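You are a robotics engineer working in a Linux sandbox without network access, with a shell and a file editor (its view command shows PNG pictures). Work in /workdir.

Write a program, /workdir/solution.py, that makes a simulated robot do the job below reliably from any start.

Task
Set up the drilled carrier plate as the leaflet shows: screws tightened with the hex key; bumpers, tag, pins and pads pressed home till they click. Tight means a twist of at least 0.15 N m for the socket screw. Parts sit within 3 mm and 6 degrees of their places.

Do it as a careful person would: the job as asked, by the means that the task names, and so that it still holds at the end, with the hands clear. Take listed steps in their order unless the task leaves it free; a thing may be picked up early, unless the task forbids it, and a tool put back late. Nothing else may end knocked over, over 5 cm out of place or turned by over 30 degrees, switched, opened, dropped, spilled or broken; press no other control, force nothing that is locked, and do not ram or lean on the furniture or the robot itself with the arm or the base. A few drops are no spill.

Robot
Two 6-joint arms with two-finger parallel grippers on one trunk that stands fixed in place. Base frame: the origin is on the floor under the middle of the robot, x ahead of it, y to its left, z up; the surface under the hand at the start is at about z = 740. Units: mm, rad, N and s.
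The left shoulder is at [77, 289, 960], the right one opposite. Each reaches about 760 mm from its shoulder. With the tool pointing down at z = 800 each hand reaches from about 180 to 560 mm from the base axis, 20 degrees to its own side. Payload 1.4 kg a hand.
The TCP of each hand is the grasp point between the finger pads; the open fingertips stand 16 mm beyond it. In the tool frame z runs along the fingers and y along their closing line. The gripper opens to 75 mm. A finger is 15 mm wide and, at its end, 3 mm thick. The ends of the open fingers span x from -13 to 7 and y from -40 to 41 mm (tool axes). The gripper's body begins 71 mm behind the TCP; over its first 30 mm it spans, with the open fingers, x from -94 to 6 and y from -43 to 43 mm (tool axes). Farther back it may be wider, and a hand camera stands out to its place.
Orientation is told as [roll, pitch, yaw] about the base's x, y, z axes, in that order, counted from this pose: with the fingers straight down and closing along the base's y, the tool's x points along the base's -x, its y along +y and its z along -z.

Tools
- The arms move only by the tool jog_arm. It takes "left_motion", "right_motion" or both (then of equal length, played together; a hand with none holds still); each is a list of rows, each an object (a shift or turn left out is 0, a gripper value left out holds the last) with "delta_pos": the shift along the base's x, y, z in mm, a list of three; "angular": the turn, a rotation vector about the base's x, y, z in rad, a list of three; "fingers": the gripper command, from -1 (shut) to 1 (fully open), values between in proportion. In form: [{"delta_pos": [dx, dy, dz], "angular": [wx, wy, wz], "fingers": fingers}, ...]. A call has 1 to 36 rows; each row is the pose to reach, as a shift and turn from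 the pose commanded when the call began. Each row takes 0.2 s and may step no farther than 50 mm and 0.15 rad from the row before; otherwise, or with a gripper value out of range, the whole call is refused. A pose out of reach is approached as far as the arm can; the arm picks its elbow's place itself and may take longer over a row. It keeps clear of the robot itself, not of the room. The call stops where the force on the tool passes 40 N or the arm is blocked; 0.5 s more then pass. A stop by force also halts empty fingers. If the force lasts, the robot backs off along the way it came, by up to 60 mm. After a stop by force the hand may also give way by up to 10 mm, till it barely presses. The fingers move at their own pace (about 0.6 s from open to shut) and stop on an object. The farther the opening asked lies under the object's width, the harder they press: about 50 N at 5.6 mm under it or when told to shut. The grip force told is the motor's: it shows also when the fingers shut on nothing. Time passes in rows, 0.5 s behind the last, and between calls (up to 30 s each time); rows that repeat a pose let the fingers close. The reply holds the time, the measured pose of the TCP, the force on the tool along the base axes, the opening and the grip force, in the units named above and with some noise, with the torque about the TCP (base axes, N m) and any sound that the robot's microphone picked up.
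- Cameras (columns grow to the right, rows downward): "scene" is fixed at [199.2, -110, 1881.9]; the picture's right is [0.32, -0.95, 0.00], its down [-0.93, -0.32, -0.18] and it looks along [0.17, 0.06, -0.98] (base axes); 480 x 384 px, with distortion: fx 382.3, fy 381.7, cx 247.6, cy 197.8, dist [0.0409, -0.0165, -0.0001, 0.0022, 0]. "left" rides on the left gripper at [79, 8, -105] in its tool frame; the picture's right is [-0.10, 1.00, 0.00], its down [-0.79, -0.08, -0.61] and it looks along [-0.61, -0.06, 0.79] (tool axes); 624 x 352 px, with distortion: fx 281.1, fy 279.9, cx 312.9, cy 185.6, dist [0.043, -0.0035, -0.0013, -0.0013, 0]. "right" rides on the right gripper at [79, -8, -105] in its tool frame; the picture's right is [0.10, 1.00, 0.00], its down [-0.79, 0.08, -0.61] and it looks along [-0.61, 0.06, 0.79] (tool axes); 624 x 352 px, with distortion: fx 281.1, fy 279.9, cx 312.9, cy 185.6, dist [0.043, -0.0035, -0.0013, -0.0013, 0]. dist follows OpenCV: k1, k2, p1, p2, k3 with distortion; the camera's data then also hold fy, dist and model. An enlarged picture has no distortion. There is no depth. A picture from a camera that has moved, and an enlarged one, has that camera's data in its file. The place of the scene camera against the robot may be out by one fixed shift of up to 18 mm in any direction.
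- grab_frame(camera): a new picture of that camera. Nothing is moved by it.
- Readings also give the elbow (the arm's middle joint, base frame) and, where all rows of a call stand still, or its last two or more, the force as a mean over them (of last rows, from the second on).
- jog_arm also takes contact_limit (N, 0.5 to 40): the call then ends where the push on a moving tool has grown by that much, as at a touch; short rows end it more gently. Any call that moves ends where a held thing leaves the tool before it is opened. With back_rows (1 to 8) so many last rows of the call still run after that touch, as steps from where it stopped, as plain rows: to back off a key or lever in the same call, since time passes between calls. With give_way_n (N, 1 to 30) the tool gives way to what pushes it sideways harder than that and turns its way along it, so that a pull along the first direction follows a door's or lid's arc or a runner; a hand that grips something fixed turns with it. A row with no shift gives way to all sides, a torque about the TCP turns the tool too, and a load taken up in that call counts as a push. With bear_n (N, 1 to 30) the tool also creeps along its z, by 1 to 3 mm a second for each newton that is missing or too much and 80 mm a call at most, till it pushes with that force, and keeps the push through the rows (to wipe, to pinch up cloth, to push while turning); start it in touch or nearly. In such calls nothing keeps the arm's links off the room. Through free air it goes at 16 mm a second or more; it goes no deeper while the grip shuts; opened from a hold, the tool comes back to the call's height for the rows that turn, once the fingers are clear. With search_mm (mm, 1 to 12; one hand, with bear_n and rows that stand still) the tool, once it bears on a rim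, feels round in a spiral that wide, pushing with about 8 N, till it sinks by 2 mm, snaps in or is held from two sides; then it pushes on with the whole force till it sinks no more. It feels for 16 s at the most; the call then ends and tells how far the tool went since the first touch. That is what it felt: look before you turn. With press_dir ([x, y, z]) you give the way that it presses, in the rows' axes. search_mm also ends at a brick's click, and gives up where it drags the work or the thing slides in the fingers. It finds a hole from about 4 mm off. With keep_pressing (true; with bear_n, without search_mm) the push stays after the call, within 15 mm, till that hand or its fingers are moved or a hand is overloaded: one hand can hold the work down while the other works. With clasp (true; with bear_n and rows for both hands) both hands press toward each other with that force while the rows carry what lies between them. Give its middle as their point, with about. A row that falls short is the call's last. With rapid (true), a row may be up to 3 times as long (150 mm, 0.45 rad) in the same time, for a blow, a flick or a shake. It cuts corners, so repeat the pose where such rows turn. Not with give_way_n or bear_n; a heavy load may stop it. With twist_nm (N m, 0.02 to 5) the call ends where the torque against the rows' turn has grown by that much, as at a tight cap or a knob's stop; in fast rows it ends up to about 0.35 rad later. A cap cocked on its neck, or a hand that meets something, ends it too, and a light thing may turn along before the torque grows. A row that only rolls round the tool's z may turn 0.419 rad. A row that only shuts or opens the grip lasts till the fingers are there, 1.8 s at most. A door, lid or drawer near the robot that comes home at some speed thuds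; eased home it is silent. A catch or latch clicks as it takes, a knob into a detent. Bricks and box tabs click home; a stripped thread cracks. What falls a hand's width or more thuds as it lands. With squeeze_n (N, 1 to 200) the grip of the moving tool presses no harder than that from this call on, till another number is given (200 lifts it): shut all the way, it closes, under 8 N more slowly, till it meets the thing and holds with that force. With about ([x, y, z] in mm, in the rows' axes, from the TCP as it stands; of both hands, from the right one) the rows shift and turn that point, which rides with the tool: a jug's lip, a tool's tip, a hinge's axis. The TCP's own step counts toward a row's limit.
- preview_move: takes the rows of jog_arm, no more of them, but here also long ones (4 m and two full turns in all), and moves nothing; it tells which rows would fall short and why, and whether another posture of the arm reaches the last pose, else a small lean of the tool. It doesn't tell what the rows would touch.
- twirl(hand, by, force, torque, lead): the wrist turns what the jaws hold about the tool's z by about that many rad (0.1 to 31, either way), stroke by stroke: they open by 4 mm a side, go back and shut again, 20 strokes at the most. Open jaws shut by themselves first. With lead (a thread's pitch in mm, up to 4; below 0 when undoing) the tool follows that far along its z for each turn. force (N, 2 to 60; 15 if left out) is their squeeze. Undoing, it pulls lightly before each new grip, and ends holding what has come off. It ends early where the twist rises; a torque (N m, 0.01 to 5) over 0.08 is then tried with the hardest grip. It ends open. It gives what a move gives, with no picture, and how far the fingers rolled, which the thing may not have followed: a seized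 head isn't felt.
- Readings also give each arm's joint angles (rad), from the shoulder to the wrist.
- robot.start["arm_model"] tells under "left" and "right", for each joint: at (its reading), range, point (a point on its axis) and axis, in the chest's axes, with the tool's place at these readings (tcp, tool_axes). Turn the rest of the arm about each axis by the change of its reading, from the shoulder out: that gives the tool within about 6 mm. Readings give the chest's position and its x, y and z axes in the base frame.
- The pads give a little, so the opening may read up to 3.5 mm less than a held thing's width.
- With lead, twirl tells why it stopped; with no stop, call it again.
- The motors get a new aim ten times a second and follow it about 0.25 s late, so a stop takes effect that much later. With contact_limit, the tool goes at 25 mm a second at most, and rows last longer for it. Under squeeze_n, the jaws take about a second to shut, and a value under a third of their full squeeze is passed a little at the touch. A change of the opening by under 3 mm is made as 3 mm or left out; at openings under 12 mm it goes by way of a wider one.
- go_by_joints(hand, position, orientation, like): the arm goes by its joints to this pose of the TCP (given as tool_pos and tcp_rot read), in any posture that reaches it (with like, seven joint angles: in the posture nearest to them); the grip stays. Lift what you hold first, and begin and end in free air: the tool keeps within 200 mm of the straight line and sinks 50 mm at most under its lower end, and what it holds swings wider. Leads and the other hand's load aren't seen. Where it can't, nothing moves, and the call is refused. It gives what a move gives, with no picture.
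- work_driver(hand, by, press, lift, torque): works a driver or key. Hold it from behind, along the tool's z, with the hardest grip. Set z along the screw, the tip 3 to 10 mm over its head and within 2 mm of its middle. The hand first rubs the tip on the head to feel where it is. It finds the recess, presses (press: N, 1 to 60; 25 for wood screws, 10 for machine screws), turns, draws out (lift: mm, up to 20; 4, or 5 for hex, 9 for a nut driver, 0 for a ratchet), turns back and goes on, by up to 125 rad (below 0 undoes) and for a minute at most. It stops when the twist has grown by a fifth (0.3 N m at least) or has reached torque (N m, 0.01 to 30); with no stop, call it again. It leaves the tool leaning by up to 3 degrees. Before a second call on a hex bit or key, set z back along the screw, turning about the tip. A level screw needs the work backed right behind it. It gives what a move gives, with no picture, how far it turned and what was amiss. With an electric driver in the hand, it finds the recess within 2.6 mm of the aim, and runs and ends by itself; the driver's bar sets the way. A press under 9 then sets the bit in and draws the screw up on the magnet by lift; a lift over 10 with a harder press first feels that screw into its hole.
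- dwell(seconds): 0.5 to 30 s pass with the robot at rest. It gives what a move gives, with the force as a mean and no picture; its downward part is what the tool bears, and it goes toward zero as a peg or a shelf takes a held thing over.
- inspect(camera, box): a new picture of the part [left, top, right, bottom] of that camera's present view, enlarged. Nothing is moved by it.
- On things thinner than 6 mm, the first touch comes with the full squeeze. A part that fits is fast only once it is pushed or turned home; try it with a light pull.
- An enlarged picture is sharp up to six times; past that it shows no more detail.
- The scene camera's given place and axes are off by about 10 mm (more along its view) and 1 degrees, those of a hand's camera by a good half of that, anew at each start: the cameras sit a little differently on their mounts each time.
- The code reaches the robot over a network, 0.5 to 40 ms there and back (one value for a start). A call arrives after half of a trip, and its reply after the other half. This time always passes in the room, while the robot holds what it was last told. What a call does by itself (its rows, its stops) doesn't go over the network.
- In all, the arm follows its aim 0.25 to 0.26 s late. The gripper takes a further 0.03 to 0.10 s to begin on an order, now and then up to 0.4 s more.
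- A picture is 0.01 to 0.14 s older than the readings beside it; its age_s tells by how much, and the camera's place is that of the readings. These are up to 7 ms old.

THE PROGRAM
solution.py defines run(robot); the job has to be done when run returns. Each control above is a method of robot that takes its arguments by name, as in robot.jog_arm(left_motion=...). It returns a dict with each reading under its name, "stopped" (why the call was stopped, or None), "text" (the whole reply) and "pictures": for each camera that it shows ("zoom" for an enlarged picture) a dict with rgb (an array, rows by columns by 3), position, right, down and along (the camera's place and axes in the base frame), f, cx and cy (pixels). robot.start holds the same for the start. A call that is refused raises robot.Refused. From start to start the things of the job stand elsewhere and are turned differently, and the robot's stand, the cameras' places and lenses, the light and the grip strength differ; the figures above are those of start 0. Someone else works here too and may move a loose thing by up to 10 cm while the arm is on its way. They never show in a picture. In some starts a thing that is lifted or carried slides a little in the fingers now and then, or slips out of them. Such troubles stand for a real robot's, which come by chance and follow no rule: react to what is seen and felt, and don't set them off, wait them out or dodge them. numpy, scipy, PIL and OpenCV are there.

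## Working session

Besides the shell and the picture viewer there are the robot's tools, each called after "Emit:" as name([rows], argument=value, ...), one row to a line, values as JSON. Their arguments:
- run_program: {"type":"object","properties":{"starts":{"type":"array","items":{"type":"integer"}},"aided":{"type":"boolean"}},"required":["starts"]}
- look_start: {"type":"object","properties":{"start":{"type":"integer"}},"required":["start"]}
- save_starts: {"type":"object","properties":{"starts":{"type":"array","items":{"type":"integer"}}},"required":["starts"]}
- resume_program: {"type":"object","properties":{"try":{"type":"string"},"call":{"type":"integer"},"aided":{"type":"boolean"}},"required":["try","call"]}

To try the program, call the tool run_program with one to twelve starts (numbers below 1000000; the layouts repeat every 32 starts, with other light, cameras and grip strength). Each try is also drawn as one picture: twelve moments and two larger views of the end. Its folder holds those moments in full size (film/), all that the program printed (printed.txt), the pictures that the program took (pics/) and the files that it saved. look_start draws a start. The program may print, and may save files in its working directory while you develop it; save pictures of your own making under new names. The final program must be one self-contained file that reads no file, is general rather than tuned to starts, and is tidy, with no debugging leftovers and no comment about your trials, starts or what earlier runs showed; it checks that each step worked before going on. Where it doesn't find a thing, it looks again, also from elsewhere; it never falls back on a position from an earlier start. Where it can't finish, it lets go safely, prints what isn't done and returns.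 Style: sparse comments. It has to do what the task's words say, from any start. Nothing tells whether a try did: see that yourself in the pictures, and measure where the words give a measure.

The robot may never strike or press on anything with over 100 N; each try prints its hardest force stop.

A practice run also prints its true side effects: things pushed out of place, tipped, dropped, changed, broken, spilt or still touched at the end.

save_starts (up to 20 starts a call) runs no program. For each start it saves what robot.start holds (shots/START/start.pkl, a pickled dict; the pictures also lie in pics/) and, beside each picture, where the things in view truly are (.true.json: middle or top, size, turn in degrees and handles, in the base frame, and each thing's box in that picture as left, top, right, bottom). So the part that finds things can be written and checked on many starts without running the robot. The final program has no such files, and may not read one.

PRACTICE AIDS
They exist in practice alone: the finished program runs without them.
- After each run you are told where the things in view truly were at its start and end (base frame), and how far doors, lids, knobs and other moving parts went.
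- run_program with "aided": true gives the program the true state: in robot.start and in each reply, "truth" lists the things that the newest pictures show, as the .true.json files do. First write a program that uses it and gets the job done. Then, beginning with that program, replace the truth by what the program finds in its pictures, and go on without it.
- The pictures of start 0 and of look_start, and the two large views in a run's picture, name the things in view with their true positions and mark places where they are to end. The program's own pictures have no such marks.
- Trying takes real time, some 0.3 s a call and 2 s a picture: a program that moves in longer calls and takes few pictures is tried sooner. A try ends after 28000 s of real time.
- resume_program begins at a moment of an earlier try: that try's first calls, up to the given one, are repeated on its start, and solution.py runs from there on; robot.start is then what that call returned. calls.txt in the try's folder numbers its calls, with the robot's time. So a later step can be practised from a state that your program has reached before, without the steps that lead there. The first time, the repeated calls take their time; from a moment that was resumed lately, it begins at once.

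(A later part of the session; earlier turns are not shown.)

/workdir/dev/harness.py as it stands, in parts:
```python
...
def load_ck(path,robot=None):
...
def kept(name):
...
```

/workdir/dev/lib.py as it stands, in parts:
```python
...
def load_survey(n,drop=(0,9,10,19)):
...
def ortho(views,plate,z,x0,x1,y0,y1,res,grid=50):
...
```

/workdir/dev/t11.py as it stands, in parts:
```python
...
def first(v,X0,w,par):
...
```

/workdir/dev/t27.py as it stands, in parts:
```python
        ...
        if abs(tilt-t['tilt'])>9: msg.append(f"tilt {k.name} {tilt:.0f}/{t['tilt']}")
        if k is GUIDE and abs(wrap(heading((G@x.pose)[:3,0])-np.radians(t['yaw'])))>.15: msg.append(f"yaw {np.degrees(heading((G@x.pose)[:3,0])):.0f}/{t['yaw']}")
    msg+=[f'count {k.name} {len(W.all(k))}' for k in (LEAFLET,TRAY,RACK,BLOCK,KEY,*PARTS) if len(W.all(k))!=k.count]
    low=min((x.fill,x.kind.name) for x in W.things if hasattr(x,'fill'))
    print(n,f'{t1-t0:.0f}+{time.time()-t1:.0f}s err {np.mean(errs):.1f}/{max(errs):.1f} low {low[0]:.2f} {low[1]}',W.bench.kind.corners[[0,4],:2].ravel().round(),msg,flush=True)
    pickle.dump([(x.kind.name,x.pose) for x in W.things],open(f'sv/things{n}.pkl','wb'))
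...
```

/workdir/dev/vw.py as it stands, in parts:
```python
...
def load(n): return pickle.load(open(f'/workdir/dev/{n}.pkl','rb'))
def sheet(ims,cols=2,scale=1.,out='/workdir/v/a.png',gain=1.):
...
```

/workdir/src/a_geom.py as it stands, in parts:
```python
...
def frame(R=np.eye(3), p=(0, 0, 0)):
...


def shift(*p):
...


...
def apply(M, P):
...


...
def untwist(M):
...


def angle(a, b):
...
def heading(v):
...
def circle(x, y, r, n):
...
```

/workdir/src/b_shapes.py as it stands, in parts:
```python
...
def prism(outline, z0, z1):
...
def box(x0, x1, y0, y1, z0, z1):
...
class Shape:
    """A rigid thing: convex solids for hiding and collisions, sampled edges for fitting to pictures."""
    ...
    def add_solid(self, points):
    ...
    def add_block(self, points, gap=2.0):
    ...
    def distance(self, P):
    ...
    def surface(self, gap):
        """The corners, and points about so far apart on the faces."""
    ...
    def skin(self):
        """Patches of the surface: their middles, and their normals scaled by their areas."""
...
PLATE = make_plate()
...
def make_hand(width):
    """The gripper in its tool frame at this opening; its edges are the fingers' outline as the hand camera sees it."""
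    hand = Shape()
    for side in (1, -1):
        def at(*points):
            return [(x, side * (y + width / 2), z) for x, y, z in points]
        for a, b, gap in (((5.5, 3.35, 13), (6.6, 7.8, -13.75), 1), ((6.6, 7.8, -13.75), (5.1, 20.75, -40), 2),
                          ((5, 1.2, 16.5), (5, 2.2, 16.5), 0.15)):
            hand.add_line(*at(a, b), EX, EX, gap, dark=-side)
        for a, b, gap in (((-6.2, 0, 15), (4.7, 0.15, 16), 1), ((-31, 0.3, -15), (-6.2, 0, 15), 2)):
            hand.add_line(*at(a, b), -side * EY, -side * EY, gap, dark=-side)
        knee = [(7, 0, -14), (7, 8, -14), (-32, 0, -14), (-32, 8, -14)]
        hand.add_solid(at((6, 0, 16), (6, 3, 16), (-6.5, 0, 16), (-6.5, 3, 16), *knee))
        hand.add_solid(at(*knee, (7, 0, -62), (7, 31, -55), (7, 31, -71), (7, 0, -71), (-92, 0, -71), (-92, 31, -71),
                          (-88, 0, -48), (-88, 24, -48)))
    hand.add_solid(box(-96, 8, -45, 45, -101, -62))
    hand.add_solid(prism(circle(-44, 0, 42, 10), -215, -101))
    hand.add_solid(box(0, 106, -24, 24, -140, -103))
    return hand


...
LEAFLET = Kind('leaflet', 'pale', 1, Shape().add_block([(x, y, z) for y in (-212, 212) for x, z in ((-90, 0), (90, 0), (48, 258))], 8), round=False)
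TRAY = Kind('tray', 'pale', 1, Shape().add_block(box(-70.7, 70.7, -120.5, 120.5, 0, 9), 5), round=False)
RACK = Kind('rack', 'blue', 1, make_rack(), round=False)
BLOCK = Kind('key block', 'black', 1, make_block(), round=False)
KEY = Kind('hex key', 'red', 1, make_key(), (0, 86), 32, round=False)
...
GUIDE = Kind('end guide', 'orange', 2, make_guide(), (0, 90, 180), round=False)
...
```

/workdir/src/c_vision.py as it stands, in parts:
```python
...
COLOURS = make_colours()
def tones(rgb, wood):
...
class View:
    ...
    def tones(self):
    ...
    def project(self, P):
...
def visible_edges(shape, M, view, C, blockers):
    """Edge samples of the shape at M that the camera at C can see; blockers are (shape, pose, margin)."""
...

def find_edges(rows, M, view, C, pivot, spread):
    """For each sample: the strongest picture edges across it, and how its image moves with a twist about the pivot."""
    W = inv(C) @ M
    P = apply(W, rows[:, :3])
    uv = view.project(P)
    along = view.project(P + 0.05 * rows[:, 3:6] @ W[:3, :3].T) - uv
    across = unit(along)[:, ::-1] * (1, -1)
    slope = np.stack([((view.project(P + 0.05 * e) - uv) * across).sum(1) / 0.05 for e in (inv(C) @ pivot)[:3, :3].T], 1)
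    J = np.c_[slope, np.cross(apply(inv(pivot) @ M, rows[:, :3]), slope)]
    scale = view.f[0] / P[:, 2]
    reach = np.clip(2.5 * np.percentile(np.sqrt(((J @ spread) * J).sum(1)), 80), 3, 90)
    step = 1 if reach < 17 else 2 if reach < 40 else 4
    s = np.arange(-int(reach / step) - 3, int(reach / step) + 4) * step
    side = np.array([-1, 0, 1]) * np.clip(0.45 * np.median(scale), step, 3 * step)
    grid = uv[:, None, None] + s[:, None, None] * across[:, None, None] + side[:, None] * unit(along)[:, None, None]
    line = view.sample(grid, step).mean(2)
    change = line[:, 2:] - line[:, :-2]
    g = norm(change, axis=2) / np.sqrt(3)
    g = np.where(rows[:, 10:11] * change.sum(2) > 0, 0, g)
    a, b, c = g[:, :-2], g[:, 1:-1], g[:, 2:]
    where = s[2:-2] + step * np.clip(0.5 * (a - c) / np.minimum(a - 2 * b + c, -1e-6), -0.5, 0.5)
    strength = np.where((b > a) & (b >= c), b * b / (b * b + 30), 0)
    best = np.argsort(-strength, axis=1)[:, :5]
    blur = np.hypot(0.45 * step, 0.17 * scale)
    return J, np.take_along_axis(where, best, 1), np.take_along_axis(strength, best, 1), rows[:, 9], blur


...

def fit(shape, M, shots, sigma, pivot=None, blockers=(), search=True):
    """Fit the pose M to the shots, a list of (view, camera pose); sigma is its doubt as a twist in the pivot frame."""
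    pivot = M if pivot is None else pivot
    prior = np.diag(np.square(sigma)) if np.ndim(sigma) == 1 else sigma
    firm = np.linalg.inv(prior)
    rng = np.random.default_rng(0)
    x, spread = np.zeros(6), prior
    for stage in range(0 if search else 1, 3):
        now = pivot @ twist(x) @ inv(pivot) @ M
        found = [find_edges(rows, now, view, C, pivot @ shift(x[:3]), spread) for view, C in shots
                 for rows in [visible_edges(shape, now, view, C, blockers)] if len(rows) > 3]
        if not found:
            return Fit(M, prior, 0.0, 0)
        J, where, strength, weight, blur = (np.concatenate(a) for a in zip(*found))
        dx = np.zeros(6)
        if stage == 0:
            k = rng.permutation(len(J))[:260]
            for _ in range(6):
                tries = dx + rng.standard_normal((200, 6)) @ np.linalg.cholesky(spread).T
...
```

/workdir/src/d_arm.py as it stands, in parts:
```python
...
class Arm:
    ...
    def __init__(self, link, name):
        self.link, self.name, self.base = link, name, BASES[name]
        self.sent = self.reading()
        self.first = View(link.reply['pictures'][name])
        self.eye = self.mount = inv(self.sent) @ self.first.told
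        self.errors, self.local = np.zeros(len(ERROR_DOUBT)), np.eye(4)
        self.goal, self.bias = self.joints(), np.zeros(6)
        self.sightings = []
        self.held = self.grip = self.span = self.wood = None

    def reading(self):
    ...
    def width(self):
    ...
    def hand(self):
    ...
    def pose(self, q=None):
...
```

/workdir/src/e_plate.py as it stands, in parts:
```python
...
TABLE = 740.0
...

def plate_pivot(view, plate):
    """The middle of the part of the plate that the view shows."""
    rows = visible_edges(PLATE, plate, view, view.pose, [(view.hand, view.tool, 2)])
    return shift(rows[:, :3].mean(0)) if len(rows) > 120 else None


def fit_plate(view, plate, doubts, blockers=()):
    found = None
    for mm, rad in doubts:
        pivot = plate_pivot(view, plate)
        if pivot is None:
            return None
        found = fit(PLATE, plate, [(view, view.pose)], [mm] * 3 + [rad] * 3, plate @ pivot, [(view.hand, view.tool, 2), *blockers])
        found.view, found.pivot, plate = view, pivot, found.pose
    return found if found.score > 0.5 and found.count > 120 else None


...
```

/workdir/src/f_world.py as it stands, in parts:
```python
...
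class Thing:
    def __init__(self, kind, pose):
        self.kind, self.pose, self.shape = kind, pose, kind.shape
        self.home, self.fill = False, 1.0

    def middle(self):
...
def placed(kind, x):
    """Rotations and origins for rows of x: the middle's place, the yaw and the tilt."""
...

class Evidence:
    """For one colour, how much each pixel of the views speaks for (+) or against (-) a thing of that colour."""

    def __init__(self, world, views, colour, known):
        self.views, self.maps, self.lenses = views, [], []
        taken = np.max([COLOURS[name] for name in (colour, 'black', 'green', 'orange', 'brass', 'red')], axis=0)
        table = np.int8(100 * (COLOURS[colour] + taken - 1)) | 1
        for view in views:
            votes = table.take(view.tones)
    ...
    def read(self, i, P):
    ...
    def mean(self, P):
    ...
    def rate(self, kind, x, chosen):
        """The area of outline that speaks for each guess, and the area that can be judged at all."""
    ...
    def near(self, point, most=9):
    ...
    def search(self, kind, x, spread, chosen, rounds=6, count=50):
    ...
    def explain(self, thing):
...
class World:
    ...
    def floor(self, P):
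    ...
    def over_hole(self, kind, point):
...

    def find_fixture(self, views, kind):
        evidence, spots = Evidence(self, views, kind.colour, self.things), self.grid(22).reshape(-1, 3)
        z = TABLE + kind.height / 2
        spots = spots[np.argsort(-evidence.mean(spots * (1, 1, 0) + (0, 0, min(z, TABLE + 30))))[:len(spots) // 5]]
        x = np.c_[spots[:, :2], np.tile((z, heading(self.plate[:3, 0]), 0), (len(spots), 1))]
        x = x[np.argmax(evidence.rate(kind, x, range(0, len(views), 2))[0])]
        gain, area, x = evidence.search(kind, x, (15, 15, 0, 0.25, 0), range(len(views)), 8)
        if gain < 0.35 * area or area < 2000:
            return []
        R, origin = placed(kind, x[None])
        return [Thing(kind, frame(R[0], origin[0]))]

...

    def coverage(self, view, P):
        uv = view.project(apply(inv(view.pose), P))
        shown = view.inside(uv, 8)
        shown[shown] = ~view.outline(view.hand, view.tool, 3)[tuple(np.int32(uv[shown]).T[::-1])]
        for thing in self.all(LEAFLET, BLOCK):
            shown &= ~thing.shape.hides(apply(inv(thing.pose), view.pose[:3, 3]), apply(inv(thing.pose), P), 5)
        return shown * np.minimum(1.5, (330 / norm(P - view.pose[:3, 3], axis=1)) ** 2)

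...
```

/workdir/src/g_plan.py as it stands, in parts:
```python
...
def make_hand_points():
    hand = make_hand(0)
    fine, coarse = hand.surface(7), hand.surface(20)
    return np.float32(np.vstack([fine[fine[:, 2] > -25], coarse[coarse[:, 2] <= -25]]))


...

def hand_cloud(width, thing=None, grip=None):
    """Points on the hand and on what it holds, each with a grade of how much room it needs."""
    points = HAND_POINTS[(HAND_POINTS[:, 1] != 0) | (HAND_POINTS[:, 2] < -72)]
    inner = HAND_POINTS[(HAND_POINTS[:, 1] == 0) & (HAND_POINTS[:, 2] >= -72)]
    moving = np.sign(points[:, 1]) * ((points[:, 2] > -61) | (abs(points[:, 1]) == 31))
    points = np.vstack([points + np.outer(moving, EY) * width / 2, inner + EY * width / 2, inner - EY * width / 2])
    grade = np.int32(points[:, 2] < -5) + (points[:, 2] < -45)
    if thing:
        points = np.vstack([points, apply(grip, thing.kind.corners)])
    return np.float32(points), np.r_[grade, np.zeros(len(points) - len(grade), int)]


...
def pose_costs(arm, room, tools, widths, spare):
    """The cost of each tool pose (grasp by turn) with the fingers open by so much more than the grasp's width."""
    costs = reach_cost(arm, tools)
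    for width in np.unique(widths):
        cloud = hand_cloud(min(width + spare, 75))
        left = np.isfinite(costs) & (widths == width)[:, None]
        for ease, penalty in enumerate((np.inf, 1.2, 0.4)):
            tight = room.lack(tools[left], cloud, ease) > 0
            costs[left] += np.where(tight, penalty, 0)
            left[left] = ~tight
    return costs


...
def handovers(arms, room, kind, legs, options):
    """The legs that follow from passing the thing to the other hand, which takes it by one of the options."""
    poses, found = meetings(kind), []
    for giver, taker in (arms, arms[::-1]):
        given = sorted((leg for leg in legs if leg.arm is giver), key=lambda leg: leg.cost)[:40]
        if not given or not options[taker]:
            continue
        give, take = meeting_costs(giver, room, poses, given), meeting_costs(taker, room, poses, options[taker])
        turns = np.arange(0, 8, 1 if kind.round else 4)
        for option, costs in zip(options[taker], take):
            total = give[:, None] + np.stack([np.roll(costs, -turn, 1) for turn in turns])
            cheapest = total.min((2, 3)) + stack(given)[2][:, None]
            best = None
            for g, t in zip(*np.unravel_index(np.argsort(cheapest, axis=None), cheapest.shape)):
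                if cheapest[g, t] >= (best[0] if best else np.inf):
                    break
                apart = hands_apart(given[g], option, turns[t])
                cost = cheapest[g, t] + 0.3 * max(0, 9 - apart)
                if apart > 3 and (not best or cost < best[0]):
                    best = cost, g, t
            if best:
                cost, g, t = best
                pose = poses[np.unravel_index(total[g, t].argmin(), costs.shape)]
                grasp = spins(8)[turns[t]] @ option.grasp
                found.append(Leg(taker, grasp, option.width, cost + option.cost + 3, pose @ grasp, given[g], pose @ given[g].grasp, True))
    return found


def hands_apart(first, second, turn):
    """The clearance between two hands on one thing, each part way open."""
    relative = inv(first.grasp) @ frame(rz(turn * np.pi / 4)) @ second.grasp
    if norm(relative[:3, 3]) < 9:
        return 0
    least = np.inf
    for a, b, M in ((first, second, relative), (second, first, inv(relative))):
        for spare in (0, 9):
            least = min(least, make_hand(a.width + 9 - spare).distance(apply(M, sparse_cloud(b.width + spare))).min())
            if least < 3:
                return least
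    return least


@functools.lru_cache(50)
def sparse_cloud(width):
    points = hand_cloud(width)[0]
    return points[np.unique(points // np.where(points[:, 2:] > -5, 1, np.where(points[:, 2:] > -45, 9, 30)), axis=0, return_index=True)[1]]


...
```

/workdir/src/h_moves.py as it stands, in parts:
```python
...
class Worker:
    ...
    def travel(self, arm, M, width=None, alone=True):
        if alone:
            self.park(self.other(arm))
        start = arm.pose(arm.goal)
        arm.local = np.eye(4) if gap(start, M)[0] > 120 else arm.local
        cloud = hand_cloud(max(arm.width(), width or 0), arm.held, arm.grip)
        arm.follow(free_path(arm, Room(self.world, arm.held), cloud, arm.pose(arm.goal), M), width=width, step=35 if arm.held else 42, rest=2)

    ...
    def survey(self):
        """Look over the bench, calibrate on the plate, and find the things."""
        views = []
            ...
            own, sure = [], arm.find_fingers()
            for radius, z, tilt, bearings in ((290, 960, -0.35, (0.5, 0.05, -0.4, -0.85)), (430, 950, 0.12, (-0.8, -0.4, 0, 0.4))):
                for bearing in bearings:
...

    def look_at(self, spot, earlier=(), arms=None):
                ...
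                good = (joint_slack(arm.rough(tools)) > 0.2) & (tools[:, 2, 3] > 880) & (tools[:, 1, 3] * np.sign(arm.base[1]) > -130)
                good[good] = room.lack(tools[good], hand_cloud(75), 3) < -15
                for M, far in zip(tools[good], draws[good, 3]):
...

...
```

View /workdir/v/a.png

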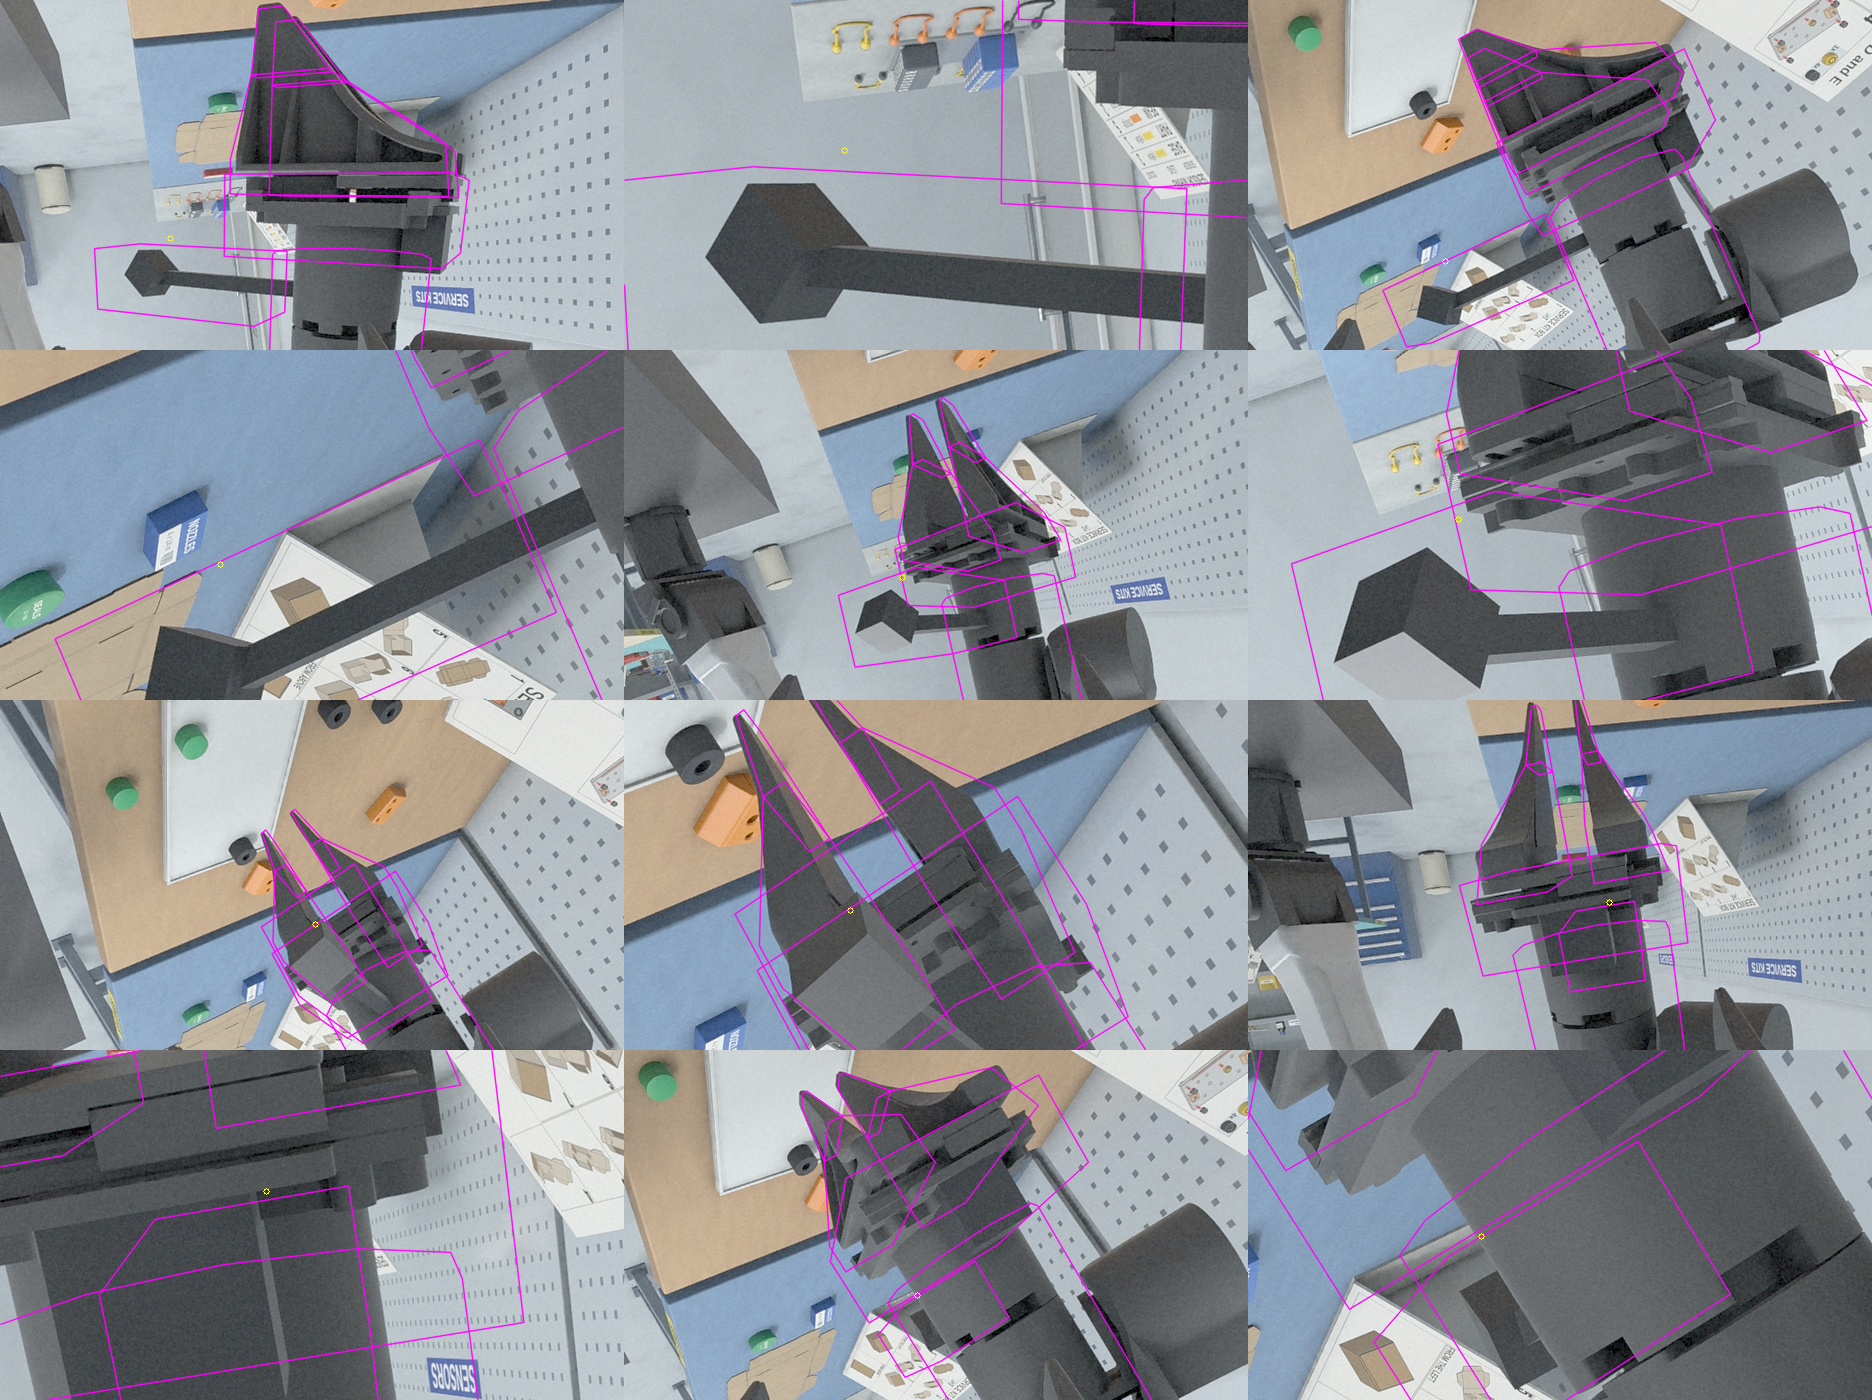

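```bash
cd /workdir/dev; export OMP_NUM_THREADS=1 OPENBLAS_NUM_THREADS=1; python3 - <<'E'
from harness import *
vs=kept('hand.pkl');job,_=load_ck(glob.glob('ck/0_*')[0]);R=job.arms[1]
print(R.mount,R.eye,job.arms[0].mount,job.arms[0].eye)
shots=[(v,inv(v.other)@v.pose) for v in (vs[1],vs[2],vs[3],vs[5])]
best=None
for s in (16,17,18,19,20,22):
    sh=Shape().add_block(box(-s/2,s/2,-s/2,s/2,-s/2,s/2),1)
    for one in ([0],[3],[0,1,2,3]):
        f=max((fit(sh,R.mount@shift(0,0,-d),[shots[i] for i in one],[4,4,4,.02,.02,.02]) for d in (10,14,18)),key=lambda f:f.score)
        print(s,one,round(f.score,2),f.pose[:3,3],untwist(inv(R.mount)@f.pose),end=' | ')
    print()
for x in job.world.things:
    if x.kind.colour=='steel' or x.kind in (KEY,BLOCK,RACK,LEAFLET): print(x.kind.name,x.middle(),np.degrees(angle(x.pose[:3,2],EZ)),heading(x.pose[:3,0]),x.fill)
print(job.world.plate)
E
```

```text
[[   0.1    -0.79   -0.61   80.39]
 [   1.      0.08    0.06   -7.72]
 [  -0.     -0.61    0.79 -104.91]
 [   0.      0.      0.      1.  ]] [[  0.11  -0.78  -0.62  70.28]
 [  0.99   0.09   0.06  -6.27]
 [  0.    -0.62   0.78 -97.23]
 [  0.     0.     0.     1.  ]] [[  -0.1    -0.79   -0.61   79.45]
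 [   1.     -0.08   -0.06    8.02]
 [   0.     -0.61    0.79 -105.94]
 [   0.      0.      0.      1.  ]] [[  -0.09   -0.78   -0.61   87.01]
 [   1.     -0.07   -0.06   14.03]
 [   0.     -0.62    0.79 -104.8 ]
 [   0.      0.      0.      1.  ]]
16 [0] 0.34 [  84.67   -8.08 -116.02] [  0.07   3.39 -11.41  -0.02  -0.02  -0.03] | 16 [3] 0.33 [  92.3   -10.45 -118.38] [ -1.54  -1.36 -18.06   0.     0.01  -0.02] | 16 [0, 1, 2, 3] 0.41 [  86.8   -10.28 -116.38] [ -1.91   1.76 -13.13   0.04  -0.    -0.05] | 
17 [0] 0.34 [  88.01   -7.16 -116.77] [  1.31   1.29 -13.98   0.    -0.02  -0.02] | 17 [3] 0.35 [  90.65   -7.88 -118.16] [  0.85   0.   -16.73   0.02  -0.02  -0.05] | 17 [0, 1, 2, 3] 0.43 [  86.69  -10.6  -117.21] [ -2.24   2.33 -13.74   0.02   0.    -0.06] | 
18 [0] 0.33 [  89.61   -7.67 -119.75] [  0.96   1.82 -17.35  -0.02   0.01  -0.02] | 18 [3] 0.45 [ 105.02    0.41 -121.73] [ 10.52  -8.48 -27.8    0.03   0.05  -0.04] | 18 [0, 1, 2, 3] 0.42 [  86.67  -10.88 -117.93] [ -2.52   2.77 -14.31   0.02  -0.    -0.04] | 
19 [0] 0.77 [  67.48   20.84 -115.45] [27.17 18.81  1.25 -0.    0.   -0.08] | 19 [3] 0.84 [ 108.74    2.98 -123.71] [ 13.44 -10.   -31.47   0.    -0.    -0.08] | 19 [0, 1, 2, 3] 0.4 [  86.67  -11.66 -118.48] [ -3.29   3.05 -14.8    0.03  -0.01  -0.01] | 
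20 [0] 0.79 [  76.67    6.91 -117.47] [14.21 11.74 -6.79 -0.   -0.   -0.08] | 20 [3] 0.85 [  98.06   -4.18 -122.07] [  5.27  -3.15 -24.11  -0.    -0.    -0.09] | 20 [0, 1, 2, 3] 0.43 [  86.63  -11.73 -119.49] [ -3.37   3.69 -15.57   0.01   0.01   0.01] | 
22 [0] 0.79 [  95.27  -21.24 -121.55] [-11.98  -2.58 -23.04  -0.01  -0.01  -0.07] | 22 [3] 0.86 [  76.56  -18.58 -118.77] [-11.18  10.65  -9.29  -0.    -0.    -0.09] | 22 [0, 1, 2, 3] 0.46 [  85.76  -12.71 -120.65] [ -4.42   5.01 -16.02   0.04  -0.05  -0.03] | 
leaflet [736.13 -67.78 869.  ] 0.0 0.18591118944087964 1.0
rack [421.64 327.54 750.  ] 0.0 0.002091047941550508 1.0
key block [552.75 261.3  759.5 ] 0.0 -0.13039261915224445 1.0
hex key [546.96 261.26 795.98] 15.042648586829797 -0.128674996125313 0.8703084007143556
thin pin [369.48 500.74 750.  ] 89.99999999999999 2.4668517113662407 0.710704170695288
thick pin [425.24 329.57 791.4 ] 0.0 0.0 0.4339885150882604
[[  1.     0.03   0.   457.28]
 [ -0.03   1.     0.    39.65]
 [  0.     0.     1.   768.  ]
 [  0.     0.     0.     1.  ]]
```

```bash
cd /workdir/dev; export OMP_NUM_THREADS=1 OPENBLAS_NUM_THREADS=1; cat > t31.py <<'E'
from lib import *
ims=[]
for n in (0,4,7,16,22,26):
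    arms,views,d=load_survey(n);plate=d['plate']
    L=[p for k,p in pickle.load(open(f'sv/things{n}.pkl','rb')) if k=='leaflet'][0]
    cnt=[len(visible_edges(LEAFLET.shape,L,v,v.pose,[(v.hand,v.tool,2)])) for v in views];vs=[views[i] for i in np.argsort(cnt)[::-1][:8]]
    print(n,apply(inv(plate),L[:3,3]),heading((inv(plate)@L)[:3,0]))
    im=ortho(views,plate,740,130,420,-420,420,1.1);
    uv=apply(inv(plate)@L,box(-90,90,-212,212,0,0)[::2]);cv2.polylines(im,[np.int32(np.c_[420-uv[:,1],420-uv[:,0]]*1.1)],True,(255,0,255))
    ims.append(im)
sheet(ims,2,gain=1.3)
E
python3 t31.py
```

```text
0 [268.57 -95.95 -28.  ] 0.1318916546915351
4 [ 291.58 -110.5   -28.  ] 0.10918383991301346
7 [288.47   4.29 -28.  ] -0.2092764827497483
16 [285.48  42.23 -28.  ] 0.04556073135340661
22 [279.4  -37.33 -28.  ] -0.08297530367539364
26 [290.93 -14.59 -28.  ] 0.19814594135019306
```

View /workdir/v/a.png

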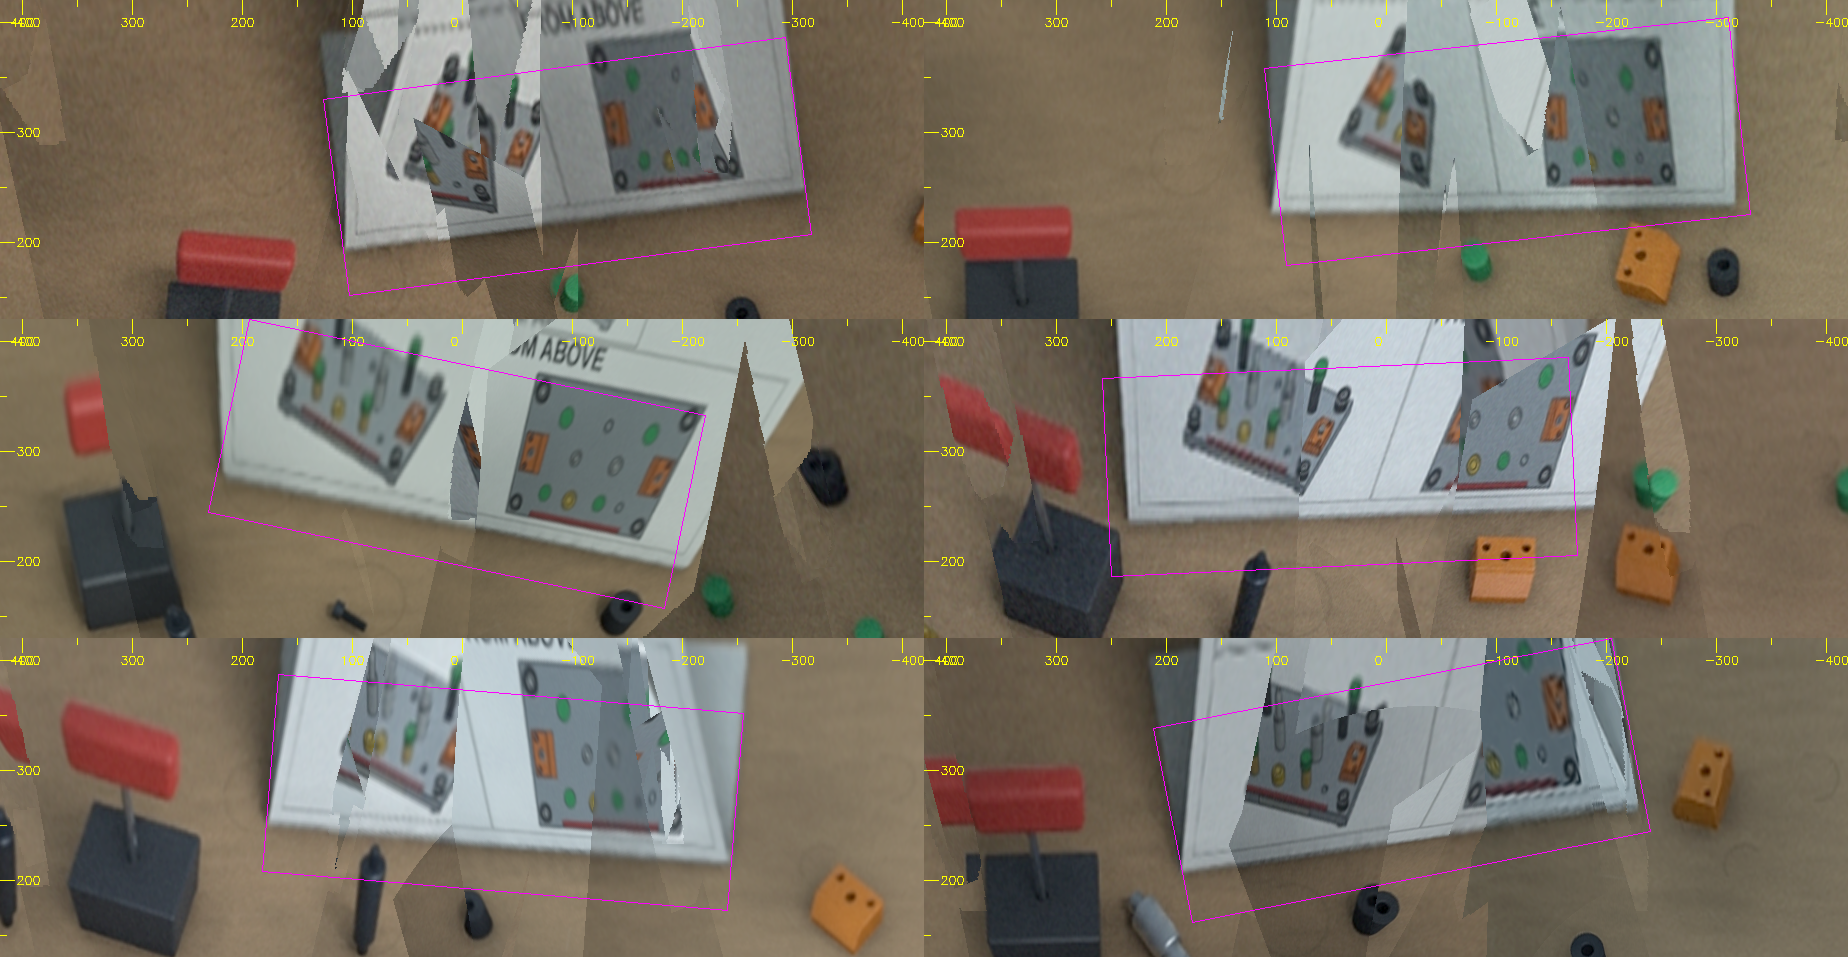

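```bash
cd /workdir; export OMP_NUM_THREADS=1 OPENBLAS_NUM_THREADS=1; python3 - <<'E'
p='src/c_vision.py';s=open(p).read()
s=s.replace("def find_edges(rows, M, view, C, pivot, spread):","def find_edges(rows, M, view, C, pivot, spread, colour):")
s=s.replace("""    best = np.argsort(-strength, axis=1)[:, :5]
""","""    if colour:
        like = COLOURS[colour].take(tones(line, view.arm.wood))
        outward = ((view.project(P + 0.05 * rows[:, 6:9] @ W[:3, :3].T) - uv) * across).sum(1)[:, None]
        inner, outer = np.where(outward > 0, like[:, :-4], like[:, 4:]), np.where(outward > 0, like[:, 4:], like[:, :-4])
        strength = strength * np.where(rows[:, 6:9].any(1)[:, None], (0.55 + 0.45 * inner) * (1 - 0.45 * outer), 1)
    best = np.argsort(-strength, axis=1)[:, :5]
""")
s=s.replace("blockers=(), search=True):","blockers=(), search=True, colour=None):")
s=s.replace("""        found = [find_edges(rows, now, view, C, pivot @ shift(x[:3]), spread) for view, C in shots
                 for rows in [visible_edges(shape, now, view, C, blockers)] if len(rows) > 3]""","""        found = [find_edges(rows, now, view, C, pivot @ shift(x[:3]), spread, colour) for view, C in shots
                 for rows in [visible_edges(shape, now, view, C, blockers(view) if blockers else ())] if len(rows) > 3]""")
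open(p,'w').write(s)
p='src/e_plate.py';s=open(p).read()
s=s.replace("def fit_plate(view, plate, doubts, blockers=()):","def own_hand(view):\n    return [(view.hand, view.tool, 2)]\n\n\ndef fit_plate(view, plate, doubts):")
s=s.replace("[(view.hand, view.tool, 2), *blockers])","own_hand)").replace("view.pose, [(view.hand, view.tool, 2)])","view.pose, own_hand(view))")
a=s.index("def own_hand");b=s.index("def fit_plate");blk=s[a:b];s=s[:a]+s[b:];s=s.replace("def plate_pivot",blk+"def plate_pivot")
open(p,'w').write(s)
p='src/b_shapes.py';s=open(p).read()
s=s.replace("""    hand.add_solid(box(-96, 8, -45, 45, -101, -62))
    hand.add_solid(prism(circle(-44, 0, 42, 10), -215, -101))
    hand.add_solid(box(0, 106, -24, 24, -140, -103))
""","""    hand.add_solid(box(-95, 7, -44, 44, -92, -66))
    hand.add_solid(prism(circle(-44, 0, 38, 10), -215, -92))
    hand.add_solid(box(-11, 11, -11, 11, -11, 11) @ ry(-0.657).T + (88.5, 10, -118.5))
    hand.add_solid(np.vstack([box(-10, -10, -5, 5, -131, -121), box(85, 85, 5, 15, -124, -114)]))
""")
s=s.replace('"""The gripper in its tool frame at this opening;','"""The left gripper in its tool frame at this opening;')
open(p,'w').write(s)
p='src/g_plan.py';s=open(p).read()
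s=s.replace("def hand_cloud(width, thing=None, grip=None):","def hand_cloud(arm, width, loaded=False):")
s=s.replace("""    if thing:
        points = np.vstack([points, apply(grip, thing.kind.corners)])""","""    points = points * arm.mirror
    if loaded and arm.held:
        points = np.vstack([points, apply(arm.grip, arm.held.kind.corners)])""")
s=s.replace("cloud = hand_cloud(min(width + spare, 75))","cloud = hand_cloud(arm, min(width + spare, 75))")
s=s.replace("""    grade = np.int32(points[:, 2] < -5) + (points[:, 2] < -45)""","""    grade = np.int32(points[:, 2] < -5) + ((points[:, 2] < -45) & (points[:, 0] < 60))""")
s=s.replace("fine, coarse = hand.surface(7), hand.surface(20)\n    return np.float32(np.vstack([fine[fine[:, 2] > -25], coarse[coarse[:, 2] <= -25]]))",
"fine, coarse = hand.surface(7), hand.surface(20)\n    return np.float32(np.vstack([fine[(fine[:, 2] > -25) | (fine[:, 0] > 20)], coarse[(coarse[:, 2] <= -25) & (coarse[:, 0] <= 20)]]))")
s=s.replace("apart = hands_apart(given[g], option, turns[t])","apart = hands_apart(given[g], taker, option, turns[t])")
s=s.replace("def hands_apart(first, second, turn):","def hands_apart(first, taker, second, turn):")
s=s.replace("""    for a, b, M in ((first, second, relative), (second, first, inv(relative))):
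        for spare in (0, 9):
            least = min(least, make_hand(a.width + 9 - spare).distance(apply(M, sparse_cloud(b.width + spare))).min())""",
"""    for a, b, M, arm in ((first, second, relative, taker), (second, first, inv(relative), first.arm)):
        for spare in (0, 9):
            least = min(least, make_hand(a.width + 9 - spare).distance(apply(M, sparse_cloud(arm, b.width + spare)) * arm.mirror * (1, -1, 1)).min())""")
s=s.replace("def sparse_cloud(width):\n    points = hand_cloud(width)[0]","def sparse_cloud(arm, width):\n    points = hand_cloud(arm, width)[0]")
open(p,'w').write(s)
p='src/h_moves.py';s=open(p).read()
s=s.replace("hand_cloud(max(arm.width(), width or 0), arm.held, arm.grip)","hand_cloud(arm, max(arm.width(), width or 0), True)").replace("hand_cloud(75)","hand_cloud(arm, 75)")
s=s.replace("((290, 960, -0.35,","((290, 950, -0.28,")
open(p,'w').write(s)
p='src/d_arm.py';s=open(p).read()
s=s.replace("        self.sent = self.reading()\n        self.first","        self.mirror = np.array([1, np.sign(self.base[1]), 1])\n        self.sent = self.reading()\n        self.first")
open(p,'w').write(s)

p='src/f_world.py';s=open(p).read()
a=s.index("    def find_fixture");b=s.index("    def coverage")
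s=s[:a]+'''    def blockers(self, *without):
        """A function that lists what may hide an edge in a view."""
        solid = [(PLATE, self.plate, -0.3)] + [(thing.shape, thing.pose, -0.3 if thing.kind in (TRAY, RACK, BLOCK) else 0.5)
                                               for thing in self.things if thing not in without]
        return lambda view: own_hand(view) + solid

    def refine(self, kind, pose, views, doubt, free=False):
        """Fit a resting thing's edges to the views; the doubt is that of its place on the floor."""
        middle = apply(pose, kind.shape.middle)
        turn = 1e-3 if kind.round and abs(pose[2, 2]) > 0.999 else 0.1
        sigma = [doubt] * 3 + [0.15] * 3 if free else [doubt, doubt, 0.05, 1e-3, 1e-3, turn]
        return fit(kind.shape, pose, [(view, view.pose) for view in views], sigma, shift(middle), self.blockers(), colour=kind.colour)

    def find_fixture(self, views, kind):
        evidence, spots = Evidence(self, views, kind.colour, self.things), self.grid(22).reshape(-1, 3)
        z = TABLE + kind.height / 2
        spots = spots[np.argsort(-evidence.mean(spots * (1, 1, 0) + (0, 0, min(z, TABLE + 30))))[:len(spots) // 5]]
        x = np.c_[spots[:, :2], np.tile((z, heading(self.plate[:3, 0]), 0), (len(spots), 1))]
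        x = x[np.argmax(evidence.rate(kind, x, range(0, len(views), 2))[0])]
        gain, area, x = evidence.search(kind, x, (15, 15, 0, 0.25, 0), range(len(views)), 8)
        if gain < 0.35 * area or area < 2000:
            return []
        chosen = [views[i] for i in evidence.near(x[:3] * (1, 1, 0) + (-70 * (kind is LEAFLET), 0, TABLE), 8)]
        rough = max((self.refine(kind, pose_of(kind, x) @ shift(back, 0, 0), chosen, 12 if back else 5)
                     for back in ((20, 40, 60) if kind is LEAFLET else (0,))), key=lambda found: found.score)
        return [Thing(kind, self.refine(kind, rough.pose, chosen, 2).pose)]

    def guesses(self, evidence, kind, seed):
        """The ways in which such a thing may rest near the seed, by the colours."""
        chosen, options = evidence.near(seed), []
        floors = np.unique(self.floor(seed + box(-9, 9, -9, 9, 0, 0)))
        for tilt in kind.rests:
            lift = -((kind.corners - kind.shape.middle) @ ry(tilt)[2]).min()
            for z in floors if tilt or not kind.stub or not self.over_hole(kind, seed) else [floors.max() - kind.stub]:
                turn = 0 if kind.round and np.sin(tilt) < 0.01 else 2
                reach = 6 + 0.3 * kind.height * np.sin(tilt)
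                found = evidence.search(kind, np.r_[seed[:2], z + lift, 0, tilt], (reach, reach, 0, turn, 0), chosen, 4, 30 + 50 * turn)
                for flip in np.arange(0, 6, np.pi / (2 if kind is GUIDE else 1))[:4 if turn else 1] if found[0] > 0.05 * found[1] else ():
                    options.append(Guess(kind, chosen, *evidence.search(kind, found[2] + (0, 0, 0, flip, 0), (3, 3, 0, 0.1 * turn, 0), chosen, 4, 30)))
        best = max(options, key=lambda guess: guess.gain, default=None)
        if best and kind.stub > 12 and kind is not KEY and best.gain < 0.7 * best.area:
            options.append(Guess(kind, chosen, *evidence.search(kind, np.r_[best.x[:4], 0.9], (8, 8, 6, 2, 0.5), chosen, 9, 150)))
        return options

    def judge(self, evidence, guesses):
        """The guess whose edges and colours fit best."""
        top = max([guess.gain for guess in guesses], default=0)
        rivals = sorted((guess for guess in guesses if guess.gain > max(0.62 * top, 0.2 * guess.area)), key=lambda guess: -guess.gain)[:6]
        for guess in rivals:
            usual = guess.x[4] in guess.kind.rests
            found = self.refine(guess.kind, guess.pose, [evidence.views[i] for i in guess.chosen[:4]], 2.5, not usual)
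            guess.pose, guess.edges = found.pose, found.score
            guess.worth = (0.1 + found.score) * np.sqrt(guess.gain) * (1 if guess.x[4] == guess.kind.rests[0] else 0.93 if usual else 0.85)
        return max(rivals, key=lambda guess: guess.worth, default=None)

    def detect(self, views, kinds, known, around=None, reach=np.inf):
        """The things of these kinds, all of one colour, that the views show apart from the known ones."""
        evidence, grid = Evidence(self, views, kinds[0].colour, known), self.grid(4)
        inside = np.ones(grid.shape[:2], bool) if around is None else norm(grid[..., :2] - around[:2], axis=2) < reach
        grid[inside, 2] = self.floor(grid[inside])
        heights = (8, 57) if KEY in kinds else (5, 16)
        heat = np.full(inside.shape, -1, np.float32)
        heat[inside] = np.max([evidence.mean(grid[inside] + (0, 0, z)) for z in heights], axis=0)
        heat = cv2.GaussianBlur(heat, (0, 0), 0.7)
        found, doubtful = [], []

        def wanted(kind):
            return sum(thing.kind is kind for thing in known + found) < kind.count

        def accept(guess, least):
            kind = guess.kind
            enough = guess.area > 0.1 * min(len(views), 3) * norm(kind.painted.skin[1], axis=1).sum()
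            if wanted(kind) and enough and evidence.rate(kind, guess.x[None], guess.chosen)[0][0] > least * guess.area:
                found.append(Thing(kind, guess.pose, guess.gain / guess.area, guess.edges))
                evidence.explain(found[-1])
                return True

        for _ in range(6 * sum(kind.count for kind in kinds) + 4):
            peak = np.unravel_index(np.argmax(heat), heat.shape)
            if heat[peak] < 0 or not any(map(wanted, kinds)):
                break
            heat[norm(grid[..., :2] - grid[peak][:2], axis=2) < 22] = -1
            if evidence.mean(grid[peak] + np.outer(heights, EZ)).max() > 0:
                best = self.judge(evidence, [guess for kind in filter(wanted, kinds) for guess in self.guesses(evidence, kind, grid[peak])])
                if best and not (best.edges > 0.3 and accept(best, 0.62)):
                    doubtful.append(best)
        for guess in sorted(doubtful, key=lambda guess: -guess.worth):
            accept(guess, 0.3)
        return found

'''+s[b:]
s=s.replace("""    def __init__(self, kind, pose):
        self.kind, self.pose, self.shape = kind, pose, kind.shape
        self.home, self.fill = False, 1.0
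""","""    def __init__(self, kind, pose, fill=1.0, edges=1.0):
        self.kind, self.pose, self.shape = kind, pose, kind.shape
        self.home, self.fill, self.edges = False, fill, edges
""")
s=s.replace('''class Evidence:''','''def pose_of(kind, x):
    R, origin = placed(kind, x[None])
    return frame(R[0], origin[0])


class Guess:
    def __init__(self, kind, chosen, gain, area, x):
        self.kind, self.chosen, self.gain, self.area, self.x, self.pose = kind, chosen, gain, area, x, pose_of(kind, x)


class Evidence:''')
open(p,'w').write(s)
E
cd dev; sed -i "s/low=min((x.fill,x.kind.name) for x in W.things if hasattr(x,'fill'))/low=min((x.fill,x.kind.name,x.edges) for x in W.things);le=min((x.edges,x.kind.name) for x in W.things)/; s/low {low\[0\]:.2f} {low\[1\]}',W.bench.kind.corners\[\[0,4\],:2\].ravel().round(),msg/low {low[0]:.2f} {low[1]} e {le[0]:.2f} {le[1]}',[apply(inv(plate),x.pose[:3,3])[:2].round() for x in W.all(LEAFLET)],msg/; s/        if k is GUIDE and/        elif k is GUIDE and/" t27.py;  (python3 t27.py 0 2 4 5 6 7 8 9 10 11 12 13 14 15 > /tmp/o1 2>&1 & python3 t27.py 16 17 18 19 20 21 22 23 24 25 26 27 29 30 31 > /tmp/o2 2>&1; wait); cat /tmp/o1 /tmp/o2 | sed 's/array//; s/\.0,/,/g; s/\.0\]/]/g'
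```

```text
0 6+24s err 1.8/5.7 low 0.59 gold post e 0.36 gold post [([310., -93.])] []
2 5+12s err 1.8/4.9 low 0.53 screw e 0.41 thin pin [([284., -75.])] []
4 7+34s err 1.6/2.7 low 0.56 screw e 0.37 thick pin [([ 321., -104.])] []
5 7+23s err 1.8/7.7 low 0.48 thin pin e 0.43 gold post [([306.,  97.])] ['tilt gold post 170/0']
6 7+27s err 1.9/3.7 low 0.46 black post e 0.39 thick pin [([320., -33.])] []
7 3+18s err 1.8/5.0 low 0.56 thin pin e 0.37 thin pin [([326.,  -4.])] []
8 8+23s err 1.5/4.8 low 0.53 gold post e 0.34 thin pin [([329., -12.])] []
9 7+42s err 2.1/4.5 low 0.52 gold post e 0.31 screw [([275., -52.])] ['MISS thick pin [210, 301, 752] 0', 'count thick pin 0']
10 3+18s err 1.8/3.8 low 0.42 gold post e 0.36 gold post [([296., -67.])] []
11 7+21s err 1.6/4.6 low 0.58 screw e 0.43 thick pin [([302., -68.])] ['MISS gold post [620, 373, 766] 250', 'count gold post 1']
12 6+33s err 1.6/2.9 low 0.52 black post e 0.39 thick pin [([281., -13.])] []
13 4+21s err 1.5/3.4 low 0.48 screw e 0.35 thick pin [([324.,  65.])] []
14 8+19s err 1.7/5.1 low 0.37 screw e 0.37 thick pin [([331.,  24.])] []
15 7+25s err 2.0/4.7 low 0.64 screw e 0.40 thin pin [([273.,   5.])] []
16 4+16s err 2.2/6.2 low 0.53 screw e 0.38 black post [([332.,  25.])] []
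17 5+19s err 1.7/3.4 low 0.50 gold post e 0.38 thin pin [([294.,  82.])] []
18 3+23s err 1.2/3.6 low 0.58 screw e 0.35 thin pin [([306.,  10.])] []
19 4+10s err 1.8/6.3 low 0.66 thin pin e 0.40 thin pin [([315., -31.])] []
20 6+25s err 1.7/4.3 low 0.30 gold post e 0.43 gold post [([306.,  49.])] []
21 7+30s err 1.6/2.8 low 0.43 screw e 0.16 screw [([331.,  12.])] []
22 6+22s err 1.6/3.8 low 0.53 gold post e 0.40 thin pin [([323., -42.])] []
23 7+17s err 1.5/3.6 low 0.56 screw e 0.38 thick pin [([308.,  43.])] []
24 7+32s err 1.7/5.2 low 0.57 black post e 0.40 thin pin [([292.,  -6.])] []
25 7+25s err 2.4/4.8 low 0.47 gold post e 0.34 hex key [([278., 107.])] []
26 4+15s err 1.6/3.7 low 0.58 screw e 0.41 thin pin [([326.,  -7.])] []
27 4+16s err 1.7/5.3 low 0.45 black post e 0.39 gold post [([323.,   7.])] []
29 3+12s err 2.1/4.7 low 0.52 gold post e 0.38 thin pin [([321.,  68.])] []
30 7+16s err 1.7/4.0 low 0.61 screw e 0.38 thin pin [([300.,  11.])] []
31 9+27s err 1.5/3.0 low 0.55 black post e 0.41 hex key [([293.,  10.])] []
```

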